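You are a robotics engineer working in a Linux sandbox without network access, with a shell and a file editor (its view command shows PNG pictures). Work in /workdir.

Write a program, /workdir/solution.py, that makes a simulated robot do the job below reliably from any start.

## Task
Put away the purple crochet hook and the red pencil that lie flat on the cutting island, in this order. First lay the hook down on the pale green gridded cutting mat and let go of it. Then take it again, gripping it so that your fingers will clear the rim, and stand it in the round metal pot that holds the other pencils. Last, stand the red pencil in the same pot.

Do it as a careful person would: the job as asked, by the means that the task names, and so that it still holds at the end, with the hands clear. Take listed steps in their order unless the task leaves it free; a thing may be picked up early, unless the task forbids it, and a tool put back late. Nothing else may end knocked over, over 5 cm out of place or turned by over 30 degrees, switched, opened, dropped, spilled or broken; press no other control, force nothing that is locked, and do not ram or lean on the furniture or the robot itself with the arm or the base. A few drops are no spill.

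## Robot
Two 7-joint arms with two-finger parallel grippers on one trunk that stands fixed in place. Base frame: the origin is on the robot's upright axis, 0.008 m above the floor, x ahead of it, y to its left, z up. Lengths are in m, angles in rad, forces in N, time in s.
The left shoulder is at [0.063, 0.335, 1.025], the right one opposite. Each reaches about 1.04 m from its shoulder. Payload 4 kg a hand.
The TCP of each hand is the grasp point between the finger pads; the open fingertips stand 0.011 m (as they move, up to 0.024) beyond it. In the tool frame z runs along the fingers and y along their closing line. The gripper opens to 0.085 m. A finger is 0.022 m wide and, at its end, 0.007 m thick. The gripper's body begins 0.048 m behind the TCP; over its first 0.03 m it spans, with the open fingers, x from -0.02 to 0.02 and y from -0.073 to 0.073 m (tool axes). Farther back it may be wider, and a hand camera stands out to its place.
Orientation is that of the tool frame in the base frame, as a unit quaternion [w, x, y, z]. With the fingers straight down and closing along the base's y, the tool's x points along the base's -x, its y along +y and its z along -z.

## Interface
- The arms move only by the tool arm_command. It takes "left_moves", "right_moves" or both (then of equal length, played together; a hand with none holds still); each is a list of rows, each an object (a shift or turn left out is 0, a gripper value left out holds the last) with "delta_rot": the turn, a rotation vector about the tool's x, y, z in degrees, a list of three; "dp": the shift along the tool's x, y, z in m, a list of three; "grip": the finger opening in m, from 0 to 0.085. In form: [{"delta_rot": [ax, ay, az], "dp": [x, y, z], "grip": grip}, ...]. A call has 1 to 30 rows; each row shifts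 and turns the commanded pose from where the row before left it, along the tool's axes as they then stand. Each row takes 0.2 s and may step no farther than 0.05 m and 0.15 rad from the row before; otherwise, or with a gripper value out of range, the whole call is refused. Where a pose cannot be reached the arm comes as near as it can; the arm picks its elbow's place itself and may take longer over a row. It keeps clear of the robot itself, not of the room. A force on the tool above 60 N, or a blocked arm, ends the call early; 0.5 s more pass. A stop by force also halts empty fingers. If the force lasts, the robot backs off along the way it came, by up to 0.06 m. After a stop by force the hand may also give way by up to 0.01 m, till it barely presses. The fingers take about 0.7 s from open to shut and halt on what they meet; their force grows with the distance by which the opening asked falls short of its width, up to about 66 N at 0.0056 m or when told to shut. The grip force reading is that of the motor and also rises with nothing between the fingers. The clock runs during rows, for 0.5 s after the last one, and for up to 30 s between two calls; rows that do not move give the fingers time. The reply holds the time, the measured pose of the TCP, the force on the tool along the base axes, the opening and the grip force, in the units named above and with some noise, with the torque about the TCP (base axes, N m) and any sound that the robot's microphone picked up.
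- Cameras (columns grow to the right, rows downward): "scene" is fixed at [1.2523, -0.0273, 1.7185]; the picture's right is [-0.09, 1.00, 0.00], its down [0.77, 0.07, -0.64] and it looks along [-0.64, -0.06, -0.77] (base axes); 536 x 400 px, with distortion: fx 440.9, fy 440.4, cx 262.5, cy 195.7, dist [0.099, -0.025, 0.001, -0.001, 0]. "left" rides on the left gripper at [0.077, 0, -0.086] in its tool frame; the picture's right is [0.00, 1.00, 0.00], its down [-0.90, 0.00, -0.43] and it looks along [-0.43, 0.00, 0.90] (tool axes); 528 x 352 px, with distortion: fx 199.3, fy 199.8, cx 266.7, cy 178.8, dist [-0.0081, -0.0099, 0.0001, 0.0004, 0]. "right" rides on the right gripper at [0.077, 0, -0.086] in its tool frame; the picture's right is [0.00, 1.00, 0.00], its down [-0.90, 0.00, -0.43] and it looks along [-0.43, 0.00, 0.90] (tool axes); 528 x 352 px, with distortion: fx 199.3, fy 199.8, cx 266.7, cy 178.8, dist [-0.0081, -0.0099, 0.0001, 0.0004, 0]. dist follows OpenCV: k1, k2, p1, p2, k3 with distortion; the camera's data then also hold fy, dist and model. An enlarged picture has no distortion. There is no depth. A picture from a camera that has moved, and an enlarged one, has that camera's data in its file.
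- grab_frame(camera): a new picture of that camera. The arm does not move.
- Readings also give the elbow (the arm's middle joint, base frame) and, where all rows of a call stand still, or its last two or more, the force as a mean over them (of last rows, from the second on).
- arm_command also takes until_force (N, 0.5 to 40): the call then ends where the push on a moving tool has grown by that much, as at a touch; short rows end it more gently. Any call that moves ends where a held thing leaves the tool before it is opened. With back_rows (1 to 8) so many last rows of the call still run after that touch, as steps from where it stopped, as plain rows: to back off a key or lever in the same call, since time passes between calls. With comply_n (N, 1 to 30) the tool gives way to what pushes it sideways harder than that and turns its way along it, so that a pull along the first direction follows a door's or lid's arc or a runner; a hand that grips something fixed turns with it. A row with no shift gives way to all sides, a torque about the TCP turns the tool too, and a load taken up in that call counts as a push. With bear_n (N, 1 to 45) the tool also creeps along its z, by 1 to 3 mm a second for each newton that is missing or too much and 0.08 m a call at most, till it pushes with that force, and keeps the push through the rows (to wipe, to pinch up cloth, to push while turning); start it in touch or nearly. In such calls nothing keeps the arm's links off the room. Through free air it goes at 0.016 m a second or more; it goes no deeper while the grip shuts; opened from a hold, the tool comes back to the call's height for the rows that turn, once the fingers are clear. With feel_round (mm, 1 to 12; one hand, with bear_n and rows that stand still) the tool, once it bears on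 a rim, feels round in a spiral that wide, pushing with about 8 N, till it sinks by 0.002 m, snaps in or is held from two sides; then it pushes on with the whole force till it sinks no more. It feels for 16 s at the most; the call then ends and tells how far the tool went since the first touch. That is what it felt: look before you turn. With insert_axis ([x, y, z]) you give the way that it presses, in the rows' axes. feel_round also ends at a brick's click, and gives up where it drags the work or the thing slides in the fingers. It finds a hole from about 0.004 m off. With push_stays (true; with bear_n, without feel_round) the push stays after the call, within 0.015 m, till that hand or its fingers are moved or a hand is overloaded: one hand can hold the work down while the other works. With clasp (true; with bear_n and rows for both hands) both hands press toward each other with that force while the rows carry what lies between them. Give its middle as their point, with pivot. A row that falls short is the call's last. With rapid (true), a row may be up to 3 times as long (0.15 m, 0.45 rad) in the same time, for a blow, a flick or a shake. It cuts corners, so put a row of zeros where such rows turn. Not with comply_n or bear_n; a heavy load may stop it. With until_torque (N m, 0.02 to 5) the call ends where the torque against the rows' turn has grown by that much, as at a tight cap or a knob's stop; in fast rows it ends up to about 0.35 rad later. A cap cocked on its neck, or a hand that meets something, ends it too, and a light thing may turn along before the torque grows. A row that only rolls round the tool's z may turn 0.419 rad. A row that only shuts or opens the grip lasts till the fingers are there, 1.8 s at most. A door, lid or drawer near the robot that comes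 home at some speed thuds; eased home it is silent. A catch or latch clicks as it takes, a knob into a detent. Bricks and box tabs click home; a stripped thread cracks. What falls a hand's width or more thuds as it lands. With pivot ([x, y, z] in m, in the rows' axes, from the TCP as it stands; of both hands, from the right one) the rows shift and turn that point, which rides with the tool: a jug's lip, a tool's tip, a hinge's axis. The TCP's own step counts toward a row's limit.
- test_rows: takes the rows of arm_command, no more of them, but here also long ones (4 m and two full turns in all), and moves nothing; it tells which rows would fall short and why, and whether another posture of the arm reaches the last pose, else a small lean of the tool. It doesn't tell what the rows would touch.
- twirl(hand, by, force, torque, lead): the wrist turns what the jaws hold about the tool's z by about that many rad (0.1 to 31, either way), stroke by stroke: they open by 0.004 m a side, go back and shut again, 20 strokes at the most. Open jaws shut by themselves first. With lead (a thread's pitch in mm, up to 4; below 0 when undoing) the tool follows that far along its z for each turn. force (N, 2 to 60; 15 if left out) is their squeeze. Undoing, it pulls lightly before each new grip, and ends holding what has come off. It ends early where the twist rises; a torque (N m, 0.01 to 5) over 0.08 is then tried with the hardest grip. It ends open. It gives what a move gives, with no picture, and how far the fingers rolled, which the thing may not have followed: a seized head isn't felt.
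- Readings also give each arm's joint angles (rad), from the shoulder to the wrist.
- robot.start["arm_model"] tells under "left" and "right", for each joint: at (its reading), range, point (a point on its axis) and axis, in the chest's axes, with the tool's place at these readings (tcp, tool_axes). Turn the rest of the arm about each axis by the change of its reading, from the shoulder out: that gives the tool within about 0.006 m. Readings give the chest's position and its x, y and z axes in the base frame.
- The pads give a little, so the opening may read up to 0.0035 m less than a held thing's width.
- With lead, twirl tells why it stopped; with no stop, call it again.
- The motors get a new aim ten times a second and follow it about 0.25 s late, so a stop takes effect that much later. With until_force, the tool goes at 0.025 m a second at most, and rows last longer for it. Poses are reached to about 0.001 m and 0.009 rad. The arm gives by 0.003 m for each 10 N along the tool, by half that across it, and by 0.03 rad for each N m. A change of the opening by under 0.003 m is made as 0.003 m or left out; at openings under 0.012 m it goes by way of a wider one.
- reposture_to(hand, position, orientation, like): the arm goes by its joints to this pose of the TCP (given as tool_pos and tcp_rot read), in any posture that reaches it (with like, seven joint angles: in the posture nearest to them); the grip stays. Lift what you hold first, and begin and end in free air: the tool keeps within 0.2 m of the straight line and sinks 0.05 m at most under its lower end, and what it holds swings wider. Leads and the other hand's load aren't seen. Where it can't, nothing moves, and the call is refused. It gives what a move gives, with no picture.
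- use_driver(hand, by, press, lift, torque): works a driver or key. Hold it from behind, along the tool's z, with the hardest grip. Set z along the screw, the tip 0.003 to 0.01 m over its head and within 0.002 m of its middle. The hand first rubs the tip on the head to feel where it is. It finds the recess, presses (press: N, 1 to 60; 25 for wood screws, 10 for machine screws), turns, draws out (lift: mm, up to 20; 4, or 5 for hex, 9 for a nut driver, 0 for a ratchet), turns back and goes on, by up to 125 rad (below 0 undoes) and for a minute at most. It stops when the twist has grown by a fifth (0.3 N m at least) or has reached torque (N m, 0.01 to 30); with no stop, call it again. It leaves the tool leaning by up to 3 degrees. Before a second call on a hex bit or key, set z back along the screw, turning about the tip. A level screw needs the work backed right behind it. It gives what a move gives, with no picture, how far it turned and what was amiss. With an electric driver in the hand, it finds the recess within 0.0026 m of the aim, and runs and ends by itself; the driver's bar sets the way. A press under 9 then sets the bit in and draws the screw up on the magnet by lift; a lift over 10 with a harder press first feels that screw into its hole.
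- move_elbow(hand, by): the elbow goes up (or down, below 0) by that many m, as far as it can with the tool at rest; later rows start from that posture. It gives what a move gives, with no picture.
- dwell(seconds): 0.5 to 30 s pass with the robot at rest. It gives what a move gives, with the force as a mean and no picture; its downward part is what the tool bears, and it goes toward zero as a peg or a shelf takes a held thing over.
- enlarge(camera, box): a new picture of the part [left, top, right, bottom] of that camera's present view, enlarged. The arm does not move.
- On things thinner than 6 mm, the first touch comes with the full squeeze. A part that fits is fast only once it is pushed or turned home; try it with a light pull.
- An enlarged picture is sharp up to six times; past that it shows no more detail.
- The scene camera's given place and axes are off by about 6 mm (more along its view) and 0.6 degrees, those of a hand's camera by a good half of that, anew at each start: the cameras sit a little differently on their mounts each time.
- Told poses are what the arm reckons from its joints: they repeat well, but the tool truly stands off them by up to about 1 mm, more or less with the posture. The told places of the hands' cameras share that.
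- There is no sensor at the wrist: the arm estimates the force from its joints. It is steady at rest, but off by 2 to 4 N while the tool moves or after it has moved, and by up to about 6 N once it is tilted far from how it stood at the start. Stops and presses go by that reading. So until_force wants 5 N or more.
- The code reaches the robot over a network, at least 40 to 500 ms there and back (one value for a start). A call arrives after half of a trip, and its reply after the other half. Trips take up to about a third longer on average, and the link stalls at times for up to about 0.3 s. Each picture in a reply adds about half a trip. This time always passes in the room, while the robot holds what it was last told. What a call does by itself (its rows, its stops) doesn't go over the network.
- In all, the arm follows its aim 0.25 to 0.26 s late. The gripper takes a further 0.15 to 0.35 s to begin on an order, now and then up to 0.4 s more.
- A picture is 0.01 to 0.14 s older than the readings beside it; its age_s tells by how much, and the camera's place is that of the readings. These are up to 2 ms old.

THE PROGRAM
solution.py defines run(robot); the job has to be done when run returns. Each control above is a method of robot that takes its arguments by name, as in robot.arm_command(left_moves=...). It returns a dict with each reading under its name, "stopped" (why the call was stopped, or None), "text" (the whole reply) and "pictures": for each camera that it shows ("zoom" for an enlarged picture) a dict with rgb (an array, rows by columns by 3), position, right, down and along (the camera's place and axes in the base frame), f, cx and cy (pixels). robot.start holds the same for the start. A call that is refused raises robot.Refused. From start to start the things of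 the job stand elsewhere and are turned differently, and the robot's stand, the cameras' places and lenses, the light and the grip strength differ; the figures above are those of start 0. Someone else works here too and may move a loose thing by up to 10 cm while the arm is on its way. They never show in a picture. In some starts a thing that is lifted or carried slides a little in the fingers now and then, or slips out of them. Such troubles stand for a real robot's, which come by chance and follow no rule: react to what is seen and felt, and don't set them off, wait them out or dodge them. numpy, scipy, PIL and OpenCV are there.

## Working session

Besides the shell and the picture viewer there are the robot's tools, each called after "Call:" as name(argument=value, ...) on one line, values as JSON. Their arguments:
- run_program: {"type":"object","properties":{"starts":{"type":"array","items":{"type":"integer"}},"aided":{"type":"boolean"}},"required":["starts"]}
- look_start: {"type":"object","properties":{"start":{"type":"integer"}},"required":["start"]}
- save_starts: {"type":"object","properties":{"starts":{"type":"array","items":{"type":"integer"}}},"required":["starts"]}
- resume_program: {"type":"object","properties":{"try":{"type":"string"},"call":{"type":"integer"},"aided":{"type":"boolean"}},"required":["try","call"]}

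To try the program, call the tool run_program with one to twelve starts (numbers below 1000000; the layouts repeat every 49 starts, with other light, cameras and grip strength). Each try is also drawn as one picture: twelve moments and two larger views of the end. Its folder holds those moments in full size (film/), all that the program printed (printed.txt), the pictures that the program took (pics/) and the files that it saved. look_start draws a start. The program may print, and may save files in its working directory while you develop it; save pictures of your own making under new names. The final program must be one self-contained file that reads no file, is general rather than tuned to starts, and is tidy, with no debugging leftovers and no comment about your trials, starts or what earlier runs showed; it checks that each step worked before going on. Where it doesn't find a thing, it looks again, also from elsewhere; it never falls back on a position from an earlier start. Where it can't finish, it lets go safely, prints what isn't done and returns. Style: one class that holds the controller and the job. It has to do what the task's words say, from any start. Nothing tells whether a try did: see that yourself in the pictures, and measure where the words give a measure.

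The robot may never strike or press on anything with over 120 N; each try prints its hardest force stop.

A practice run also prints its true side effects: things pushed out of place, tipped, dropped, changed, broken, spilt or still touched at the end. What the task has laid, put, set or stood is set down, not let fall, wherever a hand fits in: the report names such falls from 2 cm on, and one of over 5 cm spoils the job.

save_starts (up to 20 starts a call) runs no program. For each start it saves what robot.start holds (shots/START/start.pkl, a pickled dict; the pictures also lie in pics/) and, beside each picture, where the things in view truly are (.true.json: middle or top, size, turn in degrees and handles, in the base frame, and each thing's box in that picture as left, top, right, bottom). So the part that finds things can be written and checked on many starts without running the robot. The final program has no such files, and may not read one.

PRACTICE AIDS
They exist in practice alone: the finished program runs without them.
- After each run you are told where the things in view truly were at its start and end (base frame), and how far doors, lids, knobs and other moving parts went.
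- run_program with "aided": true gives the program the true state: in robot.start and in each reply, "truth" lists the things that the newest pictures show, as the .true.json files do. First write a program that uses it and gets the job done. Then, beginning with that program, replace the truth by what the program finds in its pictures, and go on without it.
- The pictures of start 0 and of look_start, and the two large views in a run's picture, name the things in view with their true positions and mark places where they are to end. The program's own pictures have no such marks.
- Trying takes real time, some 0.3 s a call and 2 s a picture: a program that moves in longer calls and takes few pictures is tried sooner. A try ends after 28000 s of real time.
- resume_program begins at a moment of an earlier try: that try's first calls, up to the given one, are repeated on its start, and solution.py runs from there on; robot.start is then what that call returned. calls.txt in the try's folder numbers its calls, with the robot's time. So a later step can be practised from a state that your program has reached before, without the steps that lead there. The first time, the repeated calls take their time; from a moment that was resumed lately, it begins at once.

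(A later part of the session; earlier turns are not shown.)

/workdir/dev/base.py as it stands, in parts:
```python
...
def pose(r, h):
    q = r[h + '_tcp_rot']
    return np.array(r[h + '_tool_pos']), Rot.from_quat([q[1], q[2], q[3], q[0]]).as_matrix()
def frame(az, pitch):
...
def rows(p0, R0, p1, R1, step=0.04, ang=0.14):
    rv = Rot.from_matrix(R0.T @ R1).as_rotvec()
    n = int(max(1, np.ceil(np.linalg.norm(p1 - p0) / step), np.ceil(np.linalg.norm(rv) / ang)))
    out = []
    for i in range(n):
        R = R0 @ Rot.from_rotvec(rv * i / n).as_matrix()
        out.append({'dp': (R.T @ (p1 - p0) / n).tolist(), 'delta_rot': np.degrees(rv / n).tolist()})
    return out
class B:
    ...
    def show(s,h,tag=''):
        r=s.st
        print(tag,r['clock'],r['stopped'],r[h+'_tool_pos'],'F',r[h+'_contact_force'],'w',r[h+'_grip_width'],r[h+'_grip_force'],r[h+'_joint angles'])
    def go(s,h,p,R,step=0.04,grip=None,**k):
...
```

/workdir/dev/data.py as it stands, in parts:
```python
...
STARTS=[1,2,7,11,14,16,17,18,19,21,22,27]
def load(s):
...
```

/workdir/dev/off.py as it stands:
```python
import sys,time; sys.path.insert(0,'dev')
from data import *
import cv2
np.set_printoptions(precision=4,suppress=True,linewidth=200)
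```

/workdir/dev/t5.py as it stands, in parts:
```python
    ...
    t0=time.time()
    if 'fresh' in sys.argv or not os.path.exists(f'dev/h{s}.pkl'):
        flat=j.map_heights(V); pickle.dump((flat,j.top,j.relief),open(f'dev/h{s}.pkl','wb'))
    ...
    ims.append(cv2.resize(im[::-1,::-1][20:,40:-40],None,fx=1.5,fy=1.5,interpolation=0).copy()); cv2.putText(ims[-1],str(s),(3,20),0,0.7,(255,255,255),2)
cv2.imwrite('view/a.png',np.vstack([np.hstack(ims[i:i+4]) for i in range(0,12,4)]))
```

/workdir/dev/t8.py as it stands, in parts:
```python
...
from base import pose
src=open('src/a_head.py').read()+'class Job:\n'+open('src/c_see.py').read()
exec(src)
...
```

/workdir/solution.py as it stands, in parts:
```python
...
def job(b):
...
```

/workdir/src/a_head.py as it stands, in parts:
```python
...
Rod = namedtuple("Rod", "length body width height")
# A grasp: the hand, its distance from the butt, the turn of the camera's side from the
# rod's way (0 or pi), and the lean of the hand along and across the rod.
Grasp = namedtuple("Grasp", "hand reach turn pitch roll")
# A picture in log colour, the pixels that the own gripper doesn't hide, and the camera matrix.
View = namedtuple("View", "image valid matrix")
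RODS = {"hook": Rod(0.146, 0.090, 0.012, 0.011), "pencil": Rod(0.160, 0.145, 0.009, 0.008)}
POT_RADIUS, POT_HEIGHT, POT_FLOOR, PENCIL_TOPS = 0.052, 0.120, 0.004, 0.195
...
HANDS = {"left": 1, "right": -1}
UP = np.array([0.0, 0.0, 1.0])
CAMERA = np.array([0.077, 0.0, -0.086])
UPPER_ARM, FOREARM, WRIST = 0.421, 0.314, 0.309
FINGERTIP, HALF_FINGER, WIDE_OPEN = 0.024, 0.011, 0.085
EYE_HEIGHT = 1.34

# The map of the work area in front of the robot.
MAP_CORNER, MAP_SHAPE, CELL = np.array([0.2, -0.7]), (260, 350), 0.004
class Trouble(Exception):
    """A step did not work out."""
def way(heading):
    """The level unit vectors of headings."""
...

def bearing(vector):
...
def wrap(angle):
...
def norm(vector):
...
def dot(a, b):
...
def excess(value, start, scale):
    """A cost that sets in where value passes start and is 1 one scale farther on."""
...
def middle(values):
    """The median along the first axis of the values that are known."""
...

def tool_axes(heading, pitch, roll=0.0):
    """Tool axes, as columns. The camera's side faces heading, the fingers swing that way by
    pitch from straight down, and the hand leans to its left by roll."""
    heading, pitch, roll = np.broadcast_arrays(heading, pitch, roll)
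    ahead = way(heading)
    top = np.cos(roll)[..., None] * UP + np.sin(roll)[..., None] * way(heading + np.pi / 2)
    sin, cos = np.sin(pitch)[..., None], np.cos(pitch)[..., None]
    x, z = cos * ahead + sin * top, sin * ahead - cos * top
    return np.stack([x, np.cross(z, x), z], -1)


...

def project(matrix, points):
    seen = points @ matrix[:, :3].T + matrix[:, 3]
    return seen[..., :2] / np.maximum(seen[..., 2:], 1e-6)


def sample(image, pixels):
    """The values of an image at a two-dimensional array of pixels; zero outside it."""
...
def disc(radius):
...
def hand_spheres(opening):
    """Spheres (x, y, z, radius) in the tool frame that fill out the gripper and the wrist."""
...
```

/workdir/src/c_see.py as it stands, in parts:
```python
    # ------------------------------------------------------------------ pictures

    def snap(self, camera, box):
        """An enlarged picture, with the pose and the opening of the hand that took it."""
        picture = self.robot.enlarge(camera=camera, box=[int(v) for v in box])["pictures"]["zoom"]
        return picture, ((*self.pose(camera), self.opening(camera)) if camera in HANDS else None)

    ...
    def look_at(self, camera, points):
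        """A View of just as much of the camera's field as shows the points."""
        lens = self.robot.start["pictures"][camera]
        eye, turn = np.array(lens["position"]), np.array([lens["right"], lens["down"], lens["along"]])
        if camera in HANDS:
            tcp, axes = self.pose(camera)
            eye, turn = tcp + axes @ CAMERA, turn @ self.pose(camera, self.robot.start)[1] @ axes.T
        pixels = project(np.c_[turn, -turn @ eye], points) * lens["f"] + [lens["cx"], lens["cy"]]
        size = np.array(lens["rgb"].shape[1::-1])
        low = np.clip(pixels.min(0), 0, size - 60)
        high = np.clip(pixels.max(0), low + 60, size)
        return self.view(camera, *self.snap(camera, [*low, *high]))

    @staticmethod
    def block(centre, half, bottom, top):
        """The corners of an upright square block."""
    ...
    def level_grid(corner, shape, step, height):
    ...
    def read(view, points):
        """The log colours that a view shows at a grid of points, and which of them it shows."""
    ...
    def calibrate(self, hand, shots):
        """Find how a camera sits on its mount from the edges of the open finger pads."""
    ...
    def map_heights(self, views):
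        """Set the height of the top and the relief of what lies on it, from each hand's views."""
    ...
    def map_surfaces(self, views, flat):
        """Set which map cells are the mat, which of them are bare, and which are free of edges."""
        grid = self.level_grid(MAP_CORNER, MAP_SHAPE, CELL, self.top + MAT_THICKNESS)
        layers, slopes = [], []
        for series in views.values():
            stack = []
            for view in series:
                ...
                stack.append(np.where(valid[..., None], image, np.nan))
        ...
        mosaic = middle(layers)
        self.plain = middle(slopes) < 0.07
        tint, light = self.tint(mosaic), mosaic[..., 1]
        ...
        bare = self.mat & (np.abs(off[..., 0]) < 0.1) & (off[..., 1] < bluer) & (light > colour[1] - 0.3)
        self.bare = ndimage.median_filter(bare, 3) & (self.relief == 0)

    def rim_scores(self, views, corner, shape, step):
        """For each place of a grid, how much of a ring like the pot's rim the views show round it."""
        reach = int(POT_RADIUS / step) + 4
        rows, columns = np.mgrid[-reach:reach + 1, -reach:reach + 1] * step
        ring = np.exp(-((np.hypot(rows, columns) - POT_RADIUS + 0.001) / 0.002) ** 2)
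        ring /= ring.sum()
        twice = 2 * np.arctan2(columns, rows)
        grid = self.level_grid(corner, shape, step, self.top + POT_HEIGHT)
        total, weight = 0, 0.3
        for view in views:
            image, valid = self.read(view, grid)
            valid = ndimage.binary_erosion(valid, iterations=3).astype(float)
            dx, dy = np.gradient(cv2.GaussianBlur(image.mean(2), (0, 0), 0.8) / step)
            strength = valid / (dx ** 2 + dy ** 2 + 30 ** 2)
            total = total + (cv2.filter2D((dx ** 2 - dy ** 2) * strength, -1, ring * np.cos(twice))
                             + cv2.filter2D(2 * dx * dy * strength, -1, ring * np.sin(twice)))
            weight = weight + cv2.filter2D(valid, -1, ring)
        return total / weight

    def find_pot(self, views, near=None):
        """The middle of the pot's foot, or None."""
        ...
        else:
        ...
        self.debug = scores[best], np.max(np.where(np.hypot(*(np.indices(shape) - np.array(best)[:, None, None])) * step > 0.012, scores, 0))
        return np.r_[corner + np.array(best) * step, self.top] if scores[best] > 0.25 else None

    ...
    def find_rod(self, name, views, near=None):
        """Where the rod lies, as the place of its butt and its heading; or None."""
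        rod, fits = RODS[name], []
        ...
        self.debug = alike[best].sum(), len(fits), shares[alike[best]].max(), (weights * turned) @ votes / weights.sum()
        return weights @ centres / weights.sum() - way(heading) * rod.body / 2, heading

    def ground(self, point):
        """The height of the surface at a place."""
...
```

View /workdir/view/a.jpg

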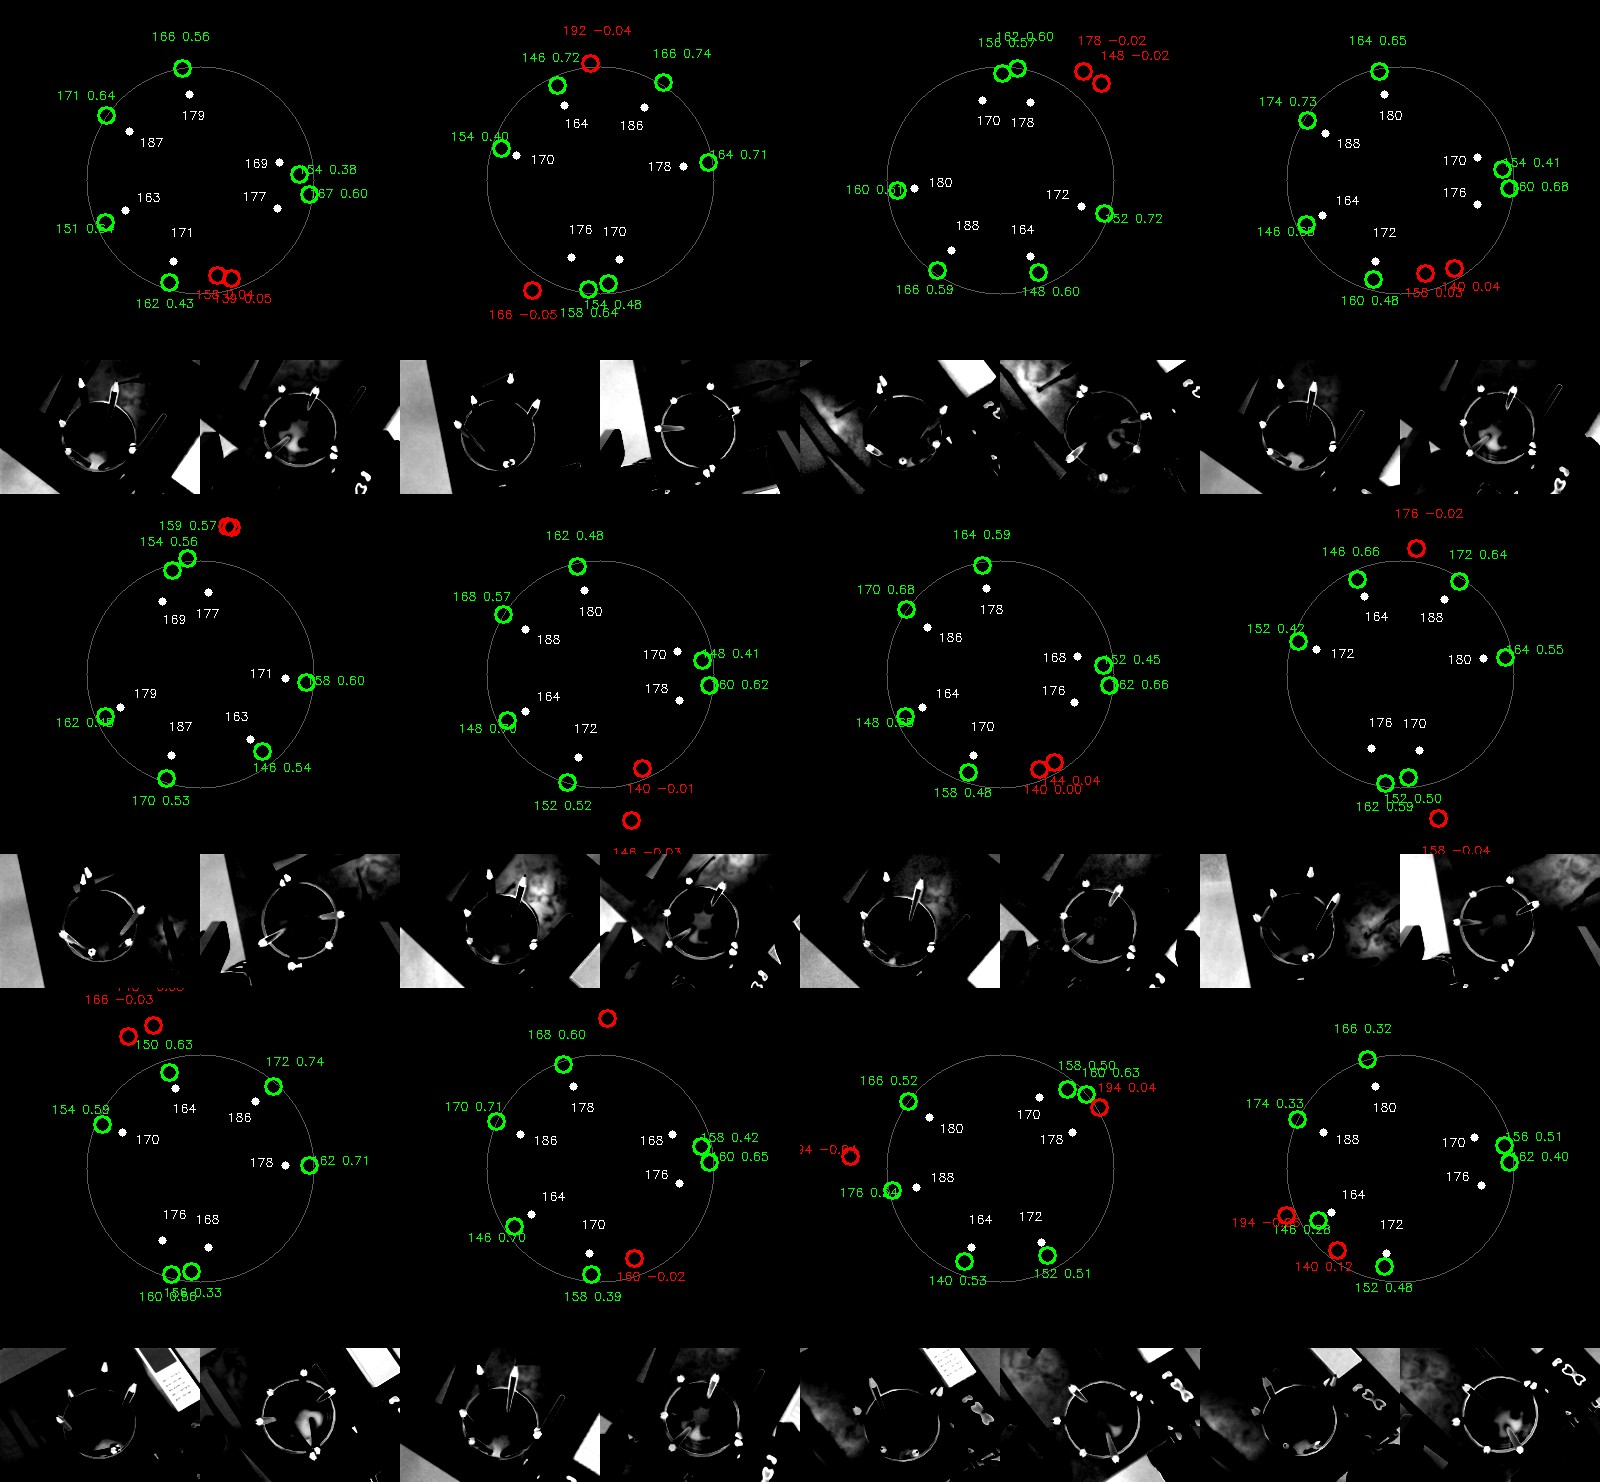

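```bash
cd /workdir && cp -r src src_old && python3 - <<'E'
import re
s=open('src/a_head.py').read()
s=s.replace('''# A grasp: the hand, its distance from the butt, the turn of the camera's side from the
# rod's way (0 or pi), and the lean of the hand along and across the rod.
Grasp = namedtuple("Grasp", "hand reach turn pitch roll")
''','''# A grasp: the hand, the rod, the pinched point in the tool frame, its distance from the butt,
# the turn of the camera's side from the rod's way (0 or pi), and the hand's lean along the rod.
Grasp = namedtuple("Grasp", "hand name point reach turn pitch")
''')
a=s.index('def tool_axes'); b=s.index('def project')
s=s[:a]+'''def tool_axes(angles):
    """Tool axes, as columns, for heading, pitch and roll. The camera's side faces the heading,
    the fingers swing that way by pitch from straight down, and the hand leans left by roll."""
    heading, pitch, roll = angles[..., 0], angles[..., 1:2], angles[..., 2:]
    ahead, top = way(heading), np.cos(roll) * UP + np.sin(roll) * way(heading + np.pi / 2)
    x, z = np.cos(pitch) * ahead + np.sin(pitch) * top, np.sin(pitch) * ahead - np.cos(pitch) * top
    return np.stack([x, np.cross(z, x), z], -1)


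def tool_pose(tcp, axes):
    """Poses: the place of the TCP followed by heading, pitch and roll."""
    heading = bearing(axes[..., 1]) + np.pi / 2
    pitch = np.arctan2(dot(axes[..., 2], way(heading)), dot(axes[..., 0], way(heading)))
    return np.concatenate([tcp, np.stack([heading, pitch, np.arcsin(axes[..., 2, 1])], -1)], -1)


def camera_pose(eye, heading, pitch):
    """The pose that puts a hand's camera at a place."""
    angles = np.array([heading, pitch, 0.0])
    return np.r_[eye - tool_axes(angles) @ CAMERA, angles]


def raised(poses, height):
    return poses + np.array([0, 0, height, 0, 0, 0])


def tipping(heading, angle):
    """Rotation matrices that tip what is upright by an angle toward a heading."""
    turns = np.asarray(angle)[..., None] * way(heading + np.pi / 2)
    return Rotation.from_rotvec(turns.reshape(-1, 3)).as_matrix().reshape(*turns.shape, 3)


def rod_in_hand(grasp):
    """The butt and the direction of a held rod in the tool frame."""
    axis = np.cos(grasp.turn) * np.array([np.cos(grasp.pitch), 0, np.sin(grasp.pitch)])
    return grasp.point - grasp.reach * axis, axis


'''+s[b:]
s=s.replace('''EYE_HEIGHT = 1.34
''','''EYE_HEIGHT, LONGEST_SPAN = 1.34, 0.729
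HOVER, PLAY, PAD_LIFT = 0.035, 0.016, 0.001
STEP_COST, WORST_COST, TRIES = 3.0, 400.0, 16
''')
open('src/a_head.py','w').write(s)
E
cat > src/b_move.py <<'E'


class Job:
    """The controller and the job."""

    def __init__(self, robot):
        self.robot, self.reading, self.random = robot, robot.start, np.random.default_rng(0)
        chest, model = np.array(robot.start["chest position"]), robot.start["arm_model"]
        self.shoulders = {hand: chest + np.array(model[hand]["point"][0]) * [1, 1, 0] for hand in HANDS}
        self.mount = {hand: np.zeros(3) for hand in HANDS}
        self.top = self.relief = self.field = self.mat = self.bare = self.free = None
        self.pot = self.stems = self.held = self.spots = self.outlook = None
        self.lying, self.standing, self.missed = {}, set(), []
        self.awaits_mat = {"hook"}

    # ------------------------------------------------------------------ moving

    def frame(self, hand, reading=None):
        """The place and the axes of a tool."""
        reading = reading or self.reading
        turn = Rotation.from_quat(np.roll(reading[hand + "_tcp_rot"], -1))
        return np.array(reading[hand + "_tool_pos"]), turn.as_matrix()

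    def pose(self, hand):
        return self.unwound(hand, tool_pose(*self.frame(hand)))

    def opening(self, hand):
        return self.reading[hand + "_grip_width"]

    def span(self, hand, poses):
        """From the shoulder to the wrist."""
        return poses[..., :3] - WRIST * tool_axes(poses[..., 3:])[..., 2] - self.shoulders[hand]

    def unwound(self, hand, poses):
        """The same poses, with headings within half a turn of the way the arm points."""
        outward, poses = bearing(self.span(hand, poses)), np.array(poses)
        poses[..., 3] = outward + wrap(poses[..., 3] - outward)
        return poses

    def within_reach(self, hand, poses):
        """The poses, drawn toward the shoulder where the arm is too short for them."""
        span, poses = self.span(hand, poses), np.array(poses)
        poses[..., :3] -= span * np.maximum(1 - LONGEST_SPAN / norm(span), 0)[..., None]
        return poses

    def rows(self, hand, poses, stride, swing):
        """The rows that lead a hand through poses, in steps of at most stride (m) and swing (rad)."""
        corners = np.vstack([self.pose(hand), self.unwound(hand, poses)])
        moves = np.diff(corners, axis=0)
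        sizes = np.maximum(norm(moves[:, :3]) / stride, np.abs(moves[:, 3:]).sum(1) / swing)
        marks = np.r_[0, np.cumsum(sizes + 1e-9)]
        at = np.linspace(0, marks[-1], int(marks[-1]) + 2)
        poses = np.stack([np.interp(at, marks, column) for column in corners.T], -1)
        axes = tool_axes(poses[:, 3:])
        back = axes[:-1].transpose(0, 2, 1)
        shifts = np.einsum("nij,nj->ni", back, np.diff(poses[:, :3], axis=0))
        turns = np.degrees(Rotation.from_matrix(back @ axes[1:]).as_rotvec())
        return [{"dp": shift.tolist(), "delta_rot": turn.tolist()} for shift, turn in zip(shifts, turns)]

    def follow(self, paths, stride=0.03, **options):
        """Lead hands through their poses together. Returns why they were stopped, or None."""
        rows = {hand: self.rows(hand, poses, stride, min(4 * stride, 0.13)) for hand, poses in paths.items()}
        count = max(map(len, rows.values()))
        for first in range(0, count, 30):
            moves = {hand + "_moves": (series + [{}] * count)[first:min(first + 30, count)]
                     for hand, series in rows.items()}
            self.reading = self.robot.arm_command(**moves, **options)
            if self.reading["stopped"]:
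                return self.reading["stopped"]
        return None

    def go(self, hand, poses, stride=0.02):
        """Lead a hand through poses and make sure that it is at the last."""
        goal = np.atleast_2d(poses)[-1]
        for _ in range(2):
            stopped = self.follow({hand: poses}, stride)
            if stopped:
                raise Trouble(stopped)
            miss = self.pose(hand) - self.unwound(hand, goal)
            miss = max(norm(miss[:3]), 0.1 * norm(miss[3:]))
            if not 0.0012 < miss < 0.01:
                break
            poses = goal
        if miss > 0.004:
            self.missed.append((hand, goal))
            raise Trouble(f"the {hand} arm fell short of its goal")

    def travel(self, hand, goal):
        """Take a hand to a pose by a clear route, with the other hand out of the way."""
        for other in set(HANDS) - {hand}:
            self.park(other)
        self.go_round(hand, goal)

    def park(self, hand):
        rest = camera_pose(np.array([0.38, 0.42 * HANDS[hand], EYE_HEIGHT + 0.02]), 0, 0.2)
        if norm(self.pose(hand) - rest) > 0.03:
            self.go_round(hand, rest)

    def go_round(self, hand, goal):
        for boldness in (1, 1.5, 2):
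            route = self.plan_route(hand, goal, boldness)
            verdict = self.robot.test_rows(**{hand + "_moves": self.rows(hand, route, 0.06, 0.35)[:30]})["text"]
            if "every row is in reach" in verdict:
                return self.go(hand, route, 0.03)
            print(verdict)
        self.missed.append((hand, goal))
        raise Trouble(f"the {hand} arm has no way to its goal")

    def grip(self, hand, opening):
        self.reading = self.robot.arm_command(**{hand + "_moves": [{"grip": float(opening)}]})

    def touch(self, hand, depth):
        """Lower a hand gently, by depth at most. Returns whether it met something."""
        stopped = self.follow({hand: raised(self.pose(hand), -depth)}, 0.0015, until_force=6)
        if stopped and "force" not in stopped:
            raise Trouble(stopped)
        return bool(stopped)

E
cat > src/d_plan.py <<'E'

    # ------------------------------------------------------------------ planning

    def map_gaps(self, without=None):
        """Set the field of distances from what lies on the island, leaving one rod out."""
        relief = self.relief.copy()
        for name, place in self.lying.items():
            if name != without:
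                line = place[:3] + np.arange(0, RODS[name].length, 0.001)[:, None] * way(place[3])
                for side in (-0.002, 0.002):
                    np.maximum.at(relief, self.cells(line + side * way(place[3] + np.pi / 2)), 0.01)
        heights = np.arange(0, 0.2, CELL)[:, None, None]
        self.field = (ndimage.distance_transform_edt(heights >= relief) * CELL).astype(np.float32)

    def gaps(self, points):
        """The distances of points from the pot, from what stands in it and from other things."""
        height = points[..., 2] - self.top
        level = np.clip(np.rint(height / CELL), 0, len(self.field) - 1).astype(int)
        gaps = self.field[(level, *self.cells(points))] + np.maximum(height - level * CELL, 0)
        if self.pot is not None:
            out = norm(points[..., :2] - self.pot[:2]) - POT_RADIUS
            gaps = np.minimum(gaps, np.hypot(out, np.maximum(height - POT_HEIGHT, 0)))
            near = (out < 0.13) & (height < PENCIL_TOPS + 0.12)
            stems = self.stems.query(points[near], distance_upper_bound=0.13)[0] - 0.0045
            gaps[near] = np.minimum(gaps[near], stems)
        return gaps

    @staticmethod
    def spheres(opening, grasp=None):
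        """The spheres that fill out a hand and the rod in it."""
        if grasp is None:
            return hand_spheres(opening)
        (butt, axis), rod = rod_in_hand(grasp), RODS[grasp.name]
        along = np.linspace(0.004, rod.length - 0.002, 20)
        radii = np.where(along < rod.body, rod.width / 2, 0.003)
        return np.vstack([hand_spheres(opening), np.c_[butt + along[:, None] * axis, radii]])

    def cost(self, hand, poses, spheres, room=0.012, floor=-1.0):
        """How bad poses are for nearing the arm's limits, or for leaving less than room
        between the arm and other things or a level floor that high over the top."""
        axes, span = tool_axes(poses[..., 3:]), self.span(hand, poses)
        length = norm(span)
        unit = span / length[..., None]
        along = np.minimum((length ** 2 + UPPER_ARM ** 2 - FOREARM ** 2) / (2 * length), UPPER_ARM)[..., None]
        above = UP - unit * unit[..., 2:]
        elbow = along * unit + np.sqrt(UPPER_ARM ** 2 - along ** 2) * above / norm(above)[..., None]
        bend = np.arccos(np.clip(dot(span - elbow, axes[..., 2]) / norm(span - elbow), -1, 1))
        twist = np.abs(wrap(poses[..., 3] - bearing(span)))
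        costs = (excess(length, 0.69, 0.02) + excess(length, LONGEST_SPAN, 0.0004) + excess(-length, -0.38, 0.03)
                 + excess(bend, 1.75, 0.07) + excess(twist, 2.35, 0.12) + (twist / np.pi) ** 2
                 + excess(-norm(span[..., :2]), -0.25, 0.03))
        for side, pose in self.missed:
            apart = norm(poses[..., :3] - pose[:3]) + 0.15 * norm(wrap(poses[..., 3:] - pose[3:]))
            costs = costs + (side == hand) * excess(-apart, -0.08, 0.008)
        fit, share = costs < WORST_COST, np.array([0.25, 0.5, 0.75, 1.0])
        forearm = self.shoulders[hand] + span[fit][:, None] + share[:, None] * (elbow - span)[fit][:, None]
        centres = poses[fit][:, None, :3] + spheres[:, :3] @ axes[fit].transpose(0, 2, 1)
        centres, radii = np.concatenate([centres, forearm], 1), np.r_[spheres[:, 3], 0.05 + 0.02 * share]
        gap = (np.minimum(self.gaps(centres), centres[..., 2] - self.top - floor) - radii).min(1, initial=1)
        costs[fit] += excess(-gap, -room, room / 3) + excess(-gap, 0, 0.001)
        return costs

    def plan_route(self, hand, goal, boldness):
        """The poses of a smooth route to a goal that keeps well clear of things."""
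        ends = np.array([self.pose(hand), self.unwound(hand, goal)])
        held = self.held if self.held and self.held.hand == hand else None
        spheres = self.spheres(self.opening(hand), held)
        t = (1 - np.cos(np.linspace(0, np.pi, 32)))[:, None] / 2
        blend = np.hstack([(1 - t) ** 3, 3 * t * (1 - t) ** 2, 3 * t ** 2 * (1 - t), t ** 3])
        distance = min(norm(ends[1] - ends[0]), 0.3)
        mean = raised(np.array([[0.8, 0.2], [0.2, 0.8]]) @ ends, distance / 4)
        spread = np.array([0.3, 0.3, 0.3, 1.5, 1.2, 0.5]) * distance * boldness
        for _ in range(7):
            pulls = mean + spread * self.random.normal(size=(120, 2, 6)) * np.sign(np.arange(120))[:, None, None]
            routes = self.within_reach(hand, blend[:, ::3] @ ends + blend[:, 1:3] @ pulls)
            moves = np.diff(routes, axis=1)
            lengths = norm(moves[..., :3]) + 0.1 * norm(moves[..., 3:])
            costs = self.cost(hand, routes[:, 1:], spheres, 0.045, 0.015) + excess(np.abs(routes[:, 1:, 5]), 0, 0.3)
            order = np.argsort(dot(lengths, costs + 4))
            mean, spread = pulls[order[:12]].mean(0), 0.7 * pulls[order[:12]].std(0) + 0.3 * spread
        route = routes[order[0]]
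        costs = self.cost(hand, route, spheres)
        if costs.max() > max(costs[0], costs[-1]) + 30:
            self.missed.append((hand, goal))
            raise Trouble(f"the {hand} hand has no clear route")
        return route[1:]

    def plan_entry(self, grasp):
        """The cost and the poses of the best way to stand a held rod in a gap between the pencils."""
        rod, (butt, axis) = RODS[grasp.name], rod_in_hand(grasp)
        if grasp.turn or grasp.reach > 0.03 or grasp.pitch < 0.5:
            return np.inf, None
        turns = np.radians(np.arange(0, 360, 10))
        gap, lean, heading = (a.ravel() for a in np.meshgrid(turns, [0.07, 0.13, 0.19, 0.25], turns))
        floor = np.r_[self.pot[:2], self.top + POT_FLOOR]
        upright = tool_axes(np.c_[heading, np.tile([grasp.pitch - np.pi / 2, 0], (len(heading), 1))])
        homeward, spheres = bearing(self.shoulders[grasp.hand] - floor), self.spheres(rod.width + PLAY * 0.7, grasp)

        def poses(which, slant, out):
            axes = tipping(homeward, slant * out) @ tipping(gap[which], lean[which] * (1 - out)) @ upright[which]
            tip = floor + 0.007 * (1 - out) * way(gap[which]) + out * (PENCIL_TOPS + 0.01) * UP
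            return tool_pose(tip - axes @ (butt + rod.length * axis), axes)

        resting = floor + 0.045 * way(gap) + (POT_HEIGHT + 0.01) * UP
        costs = excess(-self.stems.query(resting)[0], -0.03, 0.007) + excess(-lean, -0.25, 0.15)
        best = np.argsort(costs + self.cost(grasp.hand, poses(slice(None), 0, 0), spheres))[:60]
        paths = np.stack([np.stack([poses(best, slant, out) for out in np.linspace(1, 0, 15) ** 1.5], 1)
                          for slant in (0, 0.2, 0.4)])
        along = self.cost(grasp.hand, paths, spheres)
        costs = costs[best] + along.max(-1) + along.mean(-1)
        return costs.min(), paths[np.unravel_index(np.argmin(costs), costs.shape)]

    @staticmethod
    def grasps(name):
        """The ways to grip a rod that lies flat, with the fingertips just off the ground."""
        rod, found = RODS[name], []
        reaches = np.r_[0.014, np.linspace(0.03, rod.body - 0.018, 4)]
        pitches = np.radians([-25, -12, 0, 10, 20, 30, 40, 50, 60])
        for hand, reach, turn, pitch in product(HANDS, reaches, (0, np.pi), pitches):
            ahead, up = np.array([np.cos(pitch), 0, np.sin(pitch)]), np.array([np.sin(pitch), 0, -np.cos(pitch)])
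            corner = np.array([-HALF_FINGER * np.clip(pitch / 0.3, -1, 1), 0, FINGERTIP])
            low = HALF_FINGER * abs(np.sin(pitch)) + FINGERTIP * np.cos(pitch) + PAD_LIFT
            found.append(Grasp(hand, name, (corner @ ahead) * ahead + (rod.height / 2 - low) * up, reach, turn, pitch))
        return found

    @staticmethod
    def poses_at(grasp, places, rolls):
        """The poses in which a grasp has its rod at places, each a butt and a heading."""
        angles = np.stack(np.broadcast_arrays(places[..., 3] + grasp.turn, grasp.pitch, rolls), -1)
        return np.concatenate([places[..., :3] - tool_axes(angles) @ rod_in_hand(grasp)[0], angles], -1)

    def rate_places(self, grasp, places, laying):
        """The costs of taking a rod from places, or of laying it there, and the best roll for each."""
        rolls = np.radians([0, -10, 10, -20, 20] if laying else [0, -4, 4, -8, 8])
        poses = self.poses_at(grasp, places[:, None], rolls)
        spheres = self.spheres(RODS[grasp.name].width + PLAY, grasp if laying else None)
        costs = self.cost(grasp.hand, poses, spheres) + excess(np.abs(rolls), 0, 0.15 if laying else 0.04)
        costs += excess(norm(self.span(grasp.hand, raised(poses, HOVER))), LONGEST_SPAN, 0.005)
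        return costs.min(1), rolls[costs.argmin(1)]

    def find_spots(self, name):
        """Places where a rod can lie flat and clear of things, and the cost of each."""
        rod = RODS[name]
        room = sum(ndimage.distance_transform_edt(area) for area in (self.bare, self.free)) * CELL
        centres = MAP_CORNER + CELL * self.random.choice(np.argwhere(room > 0.014), 40000)
        headings = self.random.uniform(-np.pi, np.pi, len(centres))
        ahead = way(headings)[:, :2]
        lines = centres[:, None] + np.linspace(-0.5, 0.5, 21)[:, None] * rod.length * ahead[:, None]
        least = room[self.cells(lines)].min(1)
        order = np.argsort(-least)[:np.sum(least > 0.014)]
        order = order[np.unique(np.rint(np.c_[centres / 0.05, headings / 0.4][order]), axis=0, return_index=True)[1]]
        heights = self.ground(centres[order]) + rod.height / 2
        places = np.c_[(centres - ahead * rod.length / 2)[order], heights, headings[order]]
        return places, excess(-least[order], -0.035, 0.007)

    def choose_grasp(self, name):
        """The grasp and the roll that lead into the pot at the least cost, by way of the mat where
        that is asked. Also sets the outlook: the cost of going on from each spot."""
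        self.map_gaps(name)
        self.spots, crowding = self.find_spots(name)
        grasps = self.grasps(name)
        balance = np.array([((grasp.reach - RODS[name].body / 2) / 0.06) ** 2 + STEP_COST for grasp in grasps])
        take, lay = (np.array([self.rate_places(grasp, self.spots, laying)[0] for grasp in grasps])
                     for laying in (False, True))
        take += balance[:, None]
        holding = np.array([self.plan_entry(grasp)[0] if grasp.reach < 0.02 else np.inf for grasp in grasps])

        def outlook():
            return crowding + (take + holding[:, None]).min(0)

        holding = np.minimum(holding, (lay + outlook()).min(1, initial=np.inf))
        self.outlook = outlook()
        if name in self.awaits_mat:
            on_mat = self.mat[self.cells(self.spots)]
            holding = (lay + self.outlook)[:, on_mat].min(1, initial=np.inf)
            self.outlook = np.where(on_mat, self.outlook, outlook())
        holding = np.minimum(holding, (lay + self.outlook).min(1, initial=np.inf))
        costs, rolls = np.array([self.rate_places(grasp, self.lying[name][None], False) for grasp in grasps])[..., 0].T
        best = np.argmin(costs + balance + holding)
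        self.debug = costs[best], holding[best]
        if costs[best] + holding[best] > WORST_COST:
            raise Trouble(f"there is no safe way to take the {name}")
        return grasps[best], rolls[best]
E
python3 - <<'E'
s=open('/workdir/src/c_see.py').read()
s=s.replace('((*self.pose(camera), self.opening(camera))','((*self.frame(camera), self.opening(camera))')
s=s.replace('tcp, axes = self.pose(camera)','tcp, axes = self.frame(camera)').replace('self.pose(camera, self.robot.start)[1]','self.frame(camera, self.robot.start)[1]')
s=s.replace('self.plain = middle(slopes) < 0.07','plain = middle(slopes) < 0.07')
s=s.replace('''        self.bare = ndimage.median_filter(bare, 3) & (self.relief == 0)
''','''        bare = ndimage.median_filter(bare, 3)
        for things in (self.mat & ~bare, ~ndimage.binary_dilation(self.mat, disc(2)) & ~plain):
            labels = ndimage.label(ndimage.binary_fill_holes(things))[0]
            for label, box in enumerate(ndimage.find_objects(labels), 1):
                thing = labels[box] == label
                if thing.sum() >= 8 and max(thing.shape) * CELL < 0.065:
                    self.relief[box] = np.maximum(self.relief[box], 0.02 * thing)
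        self.bare = bare & (self.relief == 0)
        return plain & ~self.mat & (self.relief == 0)

    def map_free_top(self, plain):
        """Set which map cells are the empty top between the mat, the pot and the rods."""
        marks = np.transpose(self.cells(np.array([self.pot, *(place[:3] for place in self.lying.values())])))
        hull, ring = np.zeros(MAP_SHAPE, np.uint8), np.zeros(MAP_SHAPE, np.uint8)
        cv2.fillPoly(hull, [cv2.convexHull(np.vstack([np.argwhere(self.mat), marks])[:, ::-1].astype(np.int32))], 1)
        for row, column in marks[1:]:
            cv2.circle(ring, (int(column), int(row)), 7, 1)
        labels = ndimage.label(ndimage.binary_opening(plain, disc(2)))[0]
        counts = np.bincount(labels[ring > 0], minlength=2)
        self.free = (labels == 1 + np.argmax(counts[1:])) & (cv2.dilate(hull, disc(5)) > 0)
''')
s=s.replace("if scores[best] > 0.25 else None","if scores[best] > 0.38 else None")
s=s.replace('''    @staticmethod
    def likeness(''','''    def find_pencils(self, views):
        """The feet and the tops of the pencils in the pot, found by their sharpened wooden ends."""
        turns, radii = np.radians(np.arange(0, 360, 1.5)), np.arange(0.038, 0.068, 0.0015)
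        heights = np.arange(POT_HEIGHT + 0.016, PENCIL_TOPS, 0.002)
        grid = self.pot + (way(turns)[:, None] * radii[:, None])[:, :, None] + heights[:, None] * UP
        blobs, colours = [], []
        for view in views:
            pixels = project(view.matrix, grid)
            millimetre = norm(pixels - np.roll(pixels, 1, 0)).mean() / (1000 * radii.mean() * turns[1])
            image = cv2.GaussianBlur(view.image, (0, 0), 0.5 * millimetre)
            over = image - np.median(image, (0, 1))
            warmth = over[..., 0] - over[..., 2]
            wood = np.clip(np.minimum.reduce([warmth / 0.3, (1.1 - warmth) / 0.3, over[..., 1] / 0.4]), 0, 1)
            blob = cv2.GaussianBlur(wood, (0, 0), 1.5 * millimetre) - cv2.GaussianBlur(wood, (0, 0), 7 * millimetre)
            pixels = pixels.reshape(len(turns), -1, 2)
            blobs.append(sample(blob, pixels))
            colours.append(sample(cv2.GaussianBlur(image, (0, 0), millimetre), pixels))
        scores = (np.mean(blobs, 0) - np.std(blobs, 0) - 0.5 * norm(np.std(colours, 0))).reshape(grid.shape[:3])
        peaks = scores == ndimage.maximum_filter(scores, (7, 15, 40), mode=("wrap", "nearest", "nearest"))
        cones = grid[peaks & (scores > 0.15)]
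        feet = self.pot + 0.024 * way(bearing(cones - self.pot))
        return list(zip(feet, feet + 1.09 * (cones - feet)))

    def find_standing(self, name, views):
        """The foot and the top of a rod that stands in the pot, leaning on its rim; or None."""
        rod, steps = RODS[name], np.arange(-0.045, 0.046, 0.005)
        feet = np.array([(x, y, POT_FLOOR) for x, y in product(steps, steps) if np.hypot(x, y) < 0.047])
        rims = (POT_RADIUS - 0.003 - rod.width / 2) * way(np.radians(np.arange(0, 360, 3))) + POT_HEIGHT * UP
        upward = rims[:, None] - feet
        upward /= norm(upward)[..., None]
        along = rod.length - np.linspace(0.006, 0.07, 9)
        points = self.pot + feet[:, None] + along[:, None] * upward[:, :, None]
        scores = []
        for view in views:
            tint = self.tint(cv2.GaussianBlur(view.image, (0, 0), 1.5))
            like = np.clip(self.likeness(name, tint - np.median(tint, (0, 1))) / 0.7, 0, 1)
            seen = sample(like, project(view.matrix, points).reshape(len(rims), -1, 2))
            scores.append(seen.reshape(points.shape[:3]).mean(-1))
        scores = np.mean(scores, 0) - np.std(scores, 0)
        best = np.unravel_index(np.argmax(scores), scores.shape)
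        self.debug = scores[best]
        foot = self.pot + feet[best[1]]
        return (foot, foot + rod.length * upward[best]) if scores[best] > 0.45 else None

    @staticmethod
    def likeness(''')
s=s.replace('''"""Where the rod lies, as the place of its butt and its heading; or None."""''','''"""Where the rod lies, as the place of its butt followed by its heading; or None."""''')
s=s.replace("return weights @ centres / weights.sum() - way(heading) * rod.body / 2, heading","return np.r_[weights @ centres / weights.sum() - way(heading) * rod.body / 2, heading]")
open('/workdir/src/c_see.py','w').write(s)
E
cat > src/e_steps.py <<'E'

    # ------------------------------------------------------------------ looking round

    def survey(self):
        """Map the island from above with both hands and find the pot and the rods."""
        if self.field is None:
            self.follow({hand: raised(self.pose(hand), max(EYE_HEIGHT - 0.11 - self.pose(hand)[2], 0))
                         for hand in HANDS})
        stations = [(0.43, 0.24), (0.55, 0.28), (0.67, 0.24), (0.63, 0.10), (0.47, 0.09), (0.36, 0.14)]
        shots = {hand: [] for hand in HANDS}
        for hand in HANDS:
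            if self.field is not None:
                self.park(hand)
            if self.opening(hand) < WIDE_OPEN - 0.003:
                self.grip(hand, WIDE_OPEN)
        for pair in zip(stations, stations[::-1]):
            stopped = self.follow({hand: camera_pose(np.array([x, side * y, EYE_HEIGHT]), 0, x)
                                   for (hand, side), (x, y) in zip(HANDS.items(), pair)})
            if stopped:
                raise Trouble(stopped)
            for hand in HANDS:
                shots[hand].append(self.snap(hand, [64, 0, 464, 267]))
        for hand in HANDS:
            if not self.mount[hand].any():
                self.calibrate(hand, shots[hand])
        views = {hand: [self.view(hand, *shot) for shot in series] for hand, series in shots.items()}
        self.digest(views)

    def digest(self, views):
        plain = self.map_surfaces(views, self.map_heights(views))
        views = views["left"] + views["right"]
        self.pot = self.find_pot(views)
        if self.pot is None:
            raise Trouble("the pot was not found")
        cells = self.level_grid(MAP_CORNER, MAP_SHAPE, CELL, self.top)
        self.relief[(norm(cells - self.pot) < POT_RADIUS + 0.025) & (self.relief > 0.07)] = 0
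        self.relief[norm(cells - self.pot) < POT_RADIUS + 0.008] = 0
        self.lying = {name: self.find_rod(name, views) for name in set(RODS) - self.standing}
        self.lying = {name: place for name, place in self.lying.items() if place is not None}
        self.map_free_top(plain & (norm(cells - self.pot) > POT_RADIUS + 0.02))
        self.map_gaps()
        self.set_stems([])

    def set_stems(self, stems):
        """Note what stands in the pot. Where nothing is known, there may be pencils all round."""
        ring = way(np.radians(np.arange(0, 360, 10)))
        stems = stems or zip(self.pot + 0.024 * ring, self.pot + POT_RADIUS * ring + PENCIL_TOPS * UP)
        self.stems = cKDTree(np.vstack([np.linspace(foot, top, 80) for foot, top in stems]))

    def look_round(self, place, half, bottom, top):
        """Views of a block round a place from four sides above it, by the nearer hand."""
        hand = self.held.hand if self.held else min(HANDS, key=lambda h: norm(place[:3] - self.shoulders[h]))
        heading, views = bearing(place[:3] - self.shoulders[hand]), []
        far = norm(place[:2] - self.shoulders[hand][:2])
        back, pitch = max(far - 0.7, 0), 0.6 + 1.5 * max(far - 0.7, 0)
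        for ahead, left in ((-0.1, 0), (-0.05, 0.06), (0, 0), (-0.05, -0.06)):
            eye = np.r_[place[:2], EYE_HEIGHT] + (ahead - back) * way(heading) + left * way(heading + np.pi / 2)
            pose = self.within_reach(hand, camera_pose(eye, heading, pitch))
            if views:
                self.go(hand, pose, 0.03)
            else:
                self.travel(hand, pose)
                if not self.held and self.opening(hand) < WIDE_OPEN - 0.003:
                    self.grip(hand, WIDE_OPEN)
            views.append(self.look_at(hand, self.block(place, half, self.top + bottom, self.top + top)))
        return views

    def inspect_pot(self):
        """Find the pot's place exactly, its pencils, and which of the rods stand in it."""
        for half in (0.07, 0.17, 0.07):
            views = self.look_round(self.pot, half, POT_HEIGHT - 0.02, POT_HEIGHT + 0.05)
            pot = self.find_pot(views, self.pot)
            if pot is None:
                continue
            shift, self.pot = norm(pot - self.pot), pot
            if half < 0.1 and shift < 0.015:
                rods = {name: self.find_standing(name, views) for name in RODS}
                self.standing = {name for name in RODS if rods[name]}
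                self.set_stems(self.find_pencils(views) + [rods[name] for name in self.standing])
                return
        self.pot = None
        raise Trouble("the pot is no longer where it was")

    # ------------------------------------------------------------------ the steps

    def pick(self, name):
        """Grip a rod that lies flat and lift it a little."""
        grasp, roll = self.choose_grasp(name)
        hand, rod, place = grasp.hand, RODS[name], self.lying[name]
        self.grip(hand, rod.width + PLAY)
        self.travel(hand, self.within_reach(hand, raised(self.poses_at(grasp, place, roll), HOVER)))
        ends = place[:3] + np.array([-0.03, rod.length + 0.02])[:, None] * way(place[3])
        view = self.look_at(hand, np.vstack([self.block(end, 0.025, end[2], end[2]) for end in ends]))
        seen = self.find_rod(name, [view], ends.mean(0))
        if seen is None or norm(seen[:2] - place[:2]) > 0.012 or abs(wrap(seen[3] - place[3])) > 0.1:
            raise Trouble(f"the {name} has moved")
        self.lying[name] = seen
        pose = self.poses_at(grasp, seen, roll)
        self.go(hand, [self.within_reach(hand, raised(pose, height)) for height in (HOVER - 0.01, 0.01)], 0.01)
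        if not self.touch(hand, 0.022):
            raise Trouble(f"there is nothing under the {name}")
        self.go(hand, raised(self.pose(hand), PAD_LIFT))
        self.grip(hand, 0)
        if abs(self.opening(hand) - rod.width) > 0.0035:
            raise Trouble(f"the grip missed the {name}")
        self.held = grasp
        self.go(hand, self.within_reach(hand, raised(self.pose(hand), HOVER)), 0.01)

    def lay(self, spot, roll):
        """Lay the held rod down at a spot and let go of it."""
        grasp, hand = self.held, self.held.hand
        pose = self.poses_at(grasp, spot, roll)
        self.travel(hand, self.within_reach(hand, raised(pose, HOVER)))
        self.go(hand, self.within_reach(hand, raised(pose, 0.012)), 0.01)
        if not self.touch(hand, 0.022):
            raise Trouble("there is nothing to lay the rod on")
        self.go(hand, raised(self.pose(hand), PAD_LIFT + PLAY / 2 * abs(np.sin(roll))))
        self.grip(hand, RODS[grasp.name].width + PLAY)
        self.held, self.lying[grasp.name] = None, spot
        self.go(hand, self.within_reach(hand, raised(self.pose(hand), HOVER)), 0.01)
        if self.mat[self.cells(spot)]:
            self.awaits_mat.discard(grasp.name)

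    def stand(self, path):
        """Lead the held rod into the pot, set it down and let go of it."""
        grasp, hand = self.held, self.held.hand
        self.travel(hand, path[0])
        self.go(hand, np.vstack([path[:-3], raised(path[-1], 0.008)]), 0.008)
        self.touch(hand, 0.013)
        self.grip(hand, RODS[grasp.name].width + PLAY * 0.7)
        self.held = None
        del self.lying[grasp.name]
        self.go(hand, path[-3:5:-1], 0.008)
        self.inspect_pot()

    def put_down(self):
        """Take the held rod into the pot, or else to the spot from which it goes there best."""
        grasp = self.held
        cost, path = (np.inf, None) if grasp.name in self.awaits_mat else self.plan_entry(grasp)
        costs, rolls = self.rate_places(grasp, self.spots, True)
        best = np.argmin(costs + self.outlook)
        if cost < costs[best] + self.outlook[best]:
            self.stand(path)
        else:
            self.lay(self.spots[best], rolls[best])

    def run(self):
        self.survey()
        self.inspect_pot()
        for name in RODS:
            for _ in range(4):
                self.pick(name)
                self.put_down()
                if name in self.standing:
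                    break
        for hand in HANDS:
            self.park(hand)


def run(robot):
    Job(robot).run()
E
cat > dev/t9.py <<'E'
from off import *
from base import pose
exec(''.join(open('src/'+f).read() for f in ('a_head.py','b_move.py','c_see.py','d_plan.py','e_steps.py')))
class R: pass
ims=[]
for s in ([int(a) for a in sys.argv[1:]] or STARTS):
    L,T=load(s); r=R(); r.start=L[0][1]; j=Job(r); V={}
    def sh(tag,h): return [(r['pictures']['zoom'],(*pose(r['state'],h),r['state'][h+'_grip_width'])) for n,r in L if r.get('tag')==(tag,h)]
    for h in HANDS:
        shots=sh('survey',h); j.calibrate(h,shots); V[h]=[j.view(h,*x) for x in shots]
    def mh(v):
        flat,j.top,j.relief=pickle.load(open(f'dev/h{s}.pkl','rb')); return flat
    j.map_heights=mh; j.digest(V)
    PV=[j.view(h,*x) for h in HANDS for x in sh('pot',h)]
    j.pot=j.find_pot(PV,j.pot); j.set_stems(j.find_pencils(PV))
    o=[]
    for n in RODS: j.find_standing(n,PV); o.append(round(float(j.debug),2))
    print('START',s,o)
    im=np.zeros((*MAP_SHAPE,3),np.uint8); im[j.free]=(70,70,70); im[j.mat]=(120,60,60); im[j.bare]=(60,130,60)
    H=j.relief; c=cv2.applyColorMap(np.clip(H/0.12*255,0,255).astype(np.uint8),cv2.COLORMAP_TURBO); im[H>0]=c[H>0]
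    im=cv2.resize(im,None,fx=2,fy=2,interpolation=0)
    px=lambda q:(int((q[1]-MAP_CORNER[1])/CELL*2+1),int((q[0]-MAP_CORNER[0])/CELL*2+1))
    cv2.circle(im,px(j.pot),26,(255,255,255))
    for n in RODS:
        col=(255,80,200) if n=='hook' else (60,60,255)
        for k in range(4):
            t0=time.time(); p=j.lying[n]
            cv2.arrowedLine(im,px(p),px(p[:3]+way(p[3])*RODS[n].length),col,2)
            try: g,roll=j.choose_grasp(n)
            except Trouble as e: print(e,j.debug); break
            P=j.poses_at(g,p,roll); cv2.line(im,px(P),px(j.span(g.hand,P)+j.shoulders[g.hand]),(0,255,255) if g.hand=='left' else (255,255,0),1)
            cost,path=(np.inf,None) if n in j.awaits_mat else j.plan_entry(g)
            costs,rolls=j.rate_places(g,j.spots,True); b=np.argmin(costs+j.outlook)
            o='  %s %s reach %.3f turn %d pitch %d roll %d cost %.1f then %.1f (%d spots %.1fs)'%(n,g.hand,g.reach,np.degrees(g.turn),np.degrees(g.pitch).round(),np.degrees(roll).round(),*j.debug,len(j.spots),time.time()-t0)
            if cost<costs[b]+j.outlook[b]:
                sp=j.spheres(RODS[n].width+PLAY*.7,g); G=j.gaps(path[:,None,:3]+sp[:,:3]@tool_axes(path[:,3:]).transpose(0,2,1))-sp[:,3]
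                print(o,'-> pot %.1f gap hand %.1f rod %.1f'%(cost,G[:,:-20].min()*1000,G[:,-20:].min()*1000),np.degrees(path[-1,3:]).round()); del j.lying[n]; break
            print(o,'-> lay',j.spots[b].round(2),'roll %d cost %.1f'%(np.degrees(rolls[b]).round(),costs[b]))
            j.lying[n]=j.spots[b]
            if j.mat[j.cells(j.spots[b])]: j.awaits_mat.discard(n)
    ims.append(im[::-1,::-1][70:,90:-80].copy()); cv2.putText(ims[-1],str(s),(3,20),0,0.7,(255,255,255),2)
while len(ims)%3: ims.append(ims[0]*0)
cv2.imwrite('view/a.png',np.vstack([np.hstack(ims[i:i+3]) for i in range(0,len(ims),3)]))
E
time python3 dev/t9.py 1 2 16
```

```text
START 1 [0.0, 0.2]
  hook right reach 0.030 turn 180 pitch 0 roll 0 cost 1.4 then 10.6 (219 spots 5.1s) -> lay [ 0.77 -0.2   0.93  1.38] roll -10 cost 3.4
  hook right reach 0.014 turn 0 pitch 60 roll 0 cost 0.3 then 2.6 (215 spots 5.7s) -> pot 2.6 gap hand 9.2 rod 13.1 [150. -26.   1.]
  pencil right reach 0.062 turn 180 pitch -12 roll 0 cost 0.0 then 8.6 (191 spots 4.7s) -> lay [ 0.58 -0.02  0.93 -1.06] roll 0 cost 0.2
  pencil left reach 0.014 turn 0 pitch 50 roll 0 cost 1.1 then 0.6 (186 spots 4.9s) -> pot 0.6 gap hand 10.0 rod 10.4 [210. -54.   2.]
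START 2 [0.02, 0.2]
  hook right reach 0.058 turn 180 pitch 60 roll 0 cost 1.7 then 11.6 (244 spots 4.2s) -> lay [ 0.78 -0.18  0.94 -3.08] roll 0 cost 0.0
  hook right reach 0.044 turn 180 pitch 10 roll 0 cost 0.0 then 8.4 (250 spots 4.3s) -> lay [ 0.66 -0.3   0.94 -1.36] roll 0 cost 0.4
  hook left reach 0.014 turn 0 pitch 50 roll 0 cost 0.1 then 4.5 (243 spots 4.5s) -> pot 4.5 gap hand 6.2 rod 13.1 [130. -47.  -1.]
  pencil right reach 0.014 turn 0 pitch 50 roll 0 cost 0.2 then 1.3 (201 spots 3.9s) -> pot 1.3 gap hand 10.1 rod 10.4 [249. -53.  -5.]
START 16 [0.0, 0.08]
  hook left reach 0.072 turn 0 pitch -25 roll 0 cost 5.2 then 8.8 (228 spots 6.1s) -> lay [ 0.74 -0.03  0.93  1.46] roll 10 cost 2.0
  hook right reach 0.014 turn 0 pitch 60 roll 0 cost 0.2 then 2.6 (229 spots 6.4s) -> pot 2.6 gap hand 9.2 rod 12.5 [160. -26.   1.]
  pencil left reach 0.062 turn 180 pitch -12 roll 0 cost 0.1 then 5.6 (199 spots 5.2s) -> lay [ 0.62  0.06  0.93 -1.22] roll 0 cost 0.6
  pencil left reach 0.014 turn 0 pitch 40 roll 0 cost 0.1 then 0.7 (202 spots 5.6s) -> pot 0.7 gap hand 9.9 rod 12.8 [220. -61.  -2.]
real	1m13.547s
user	1m9.772s
sys	0m3.006s
```

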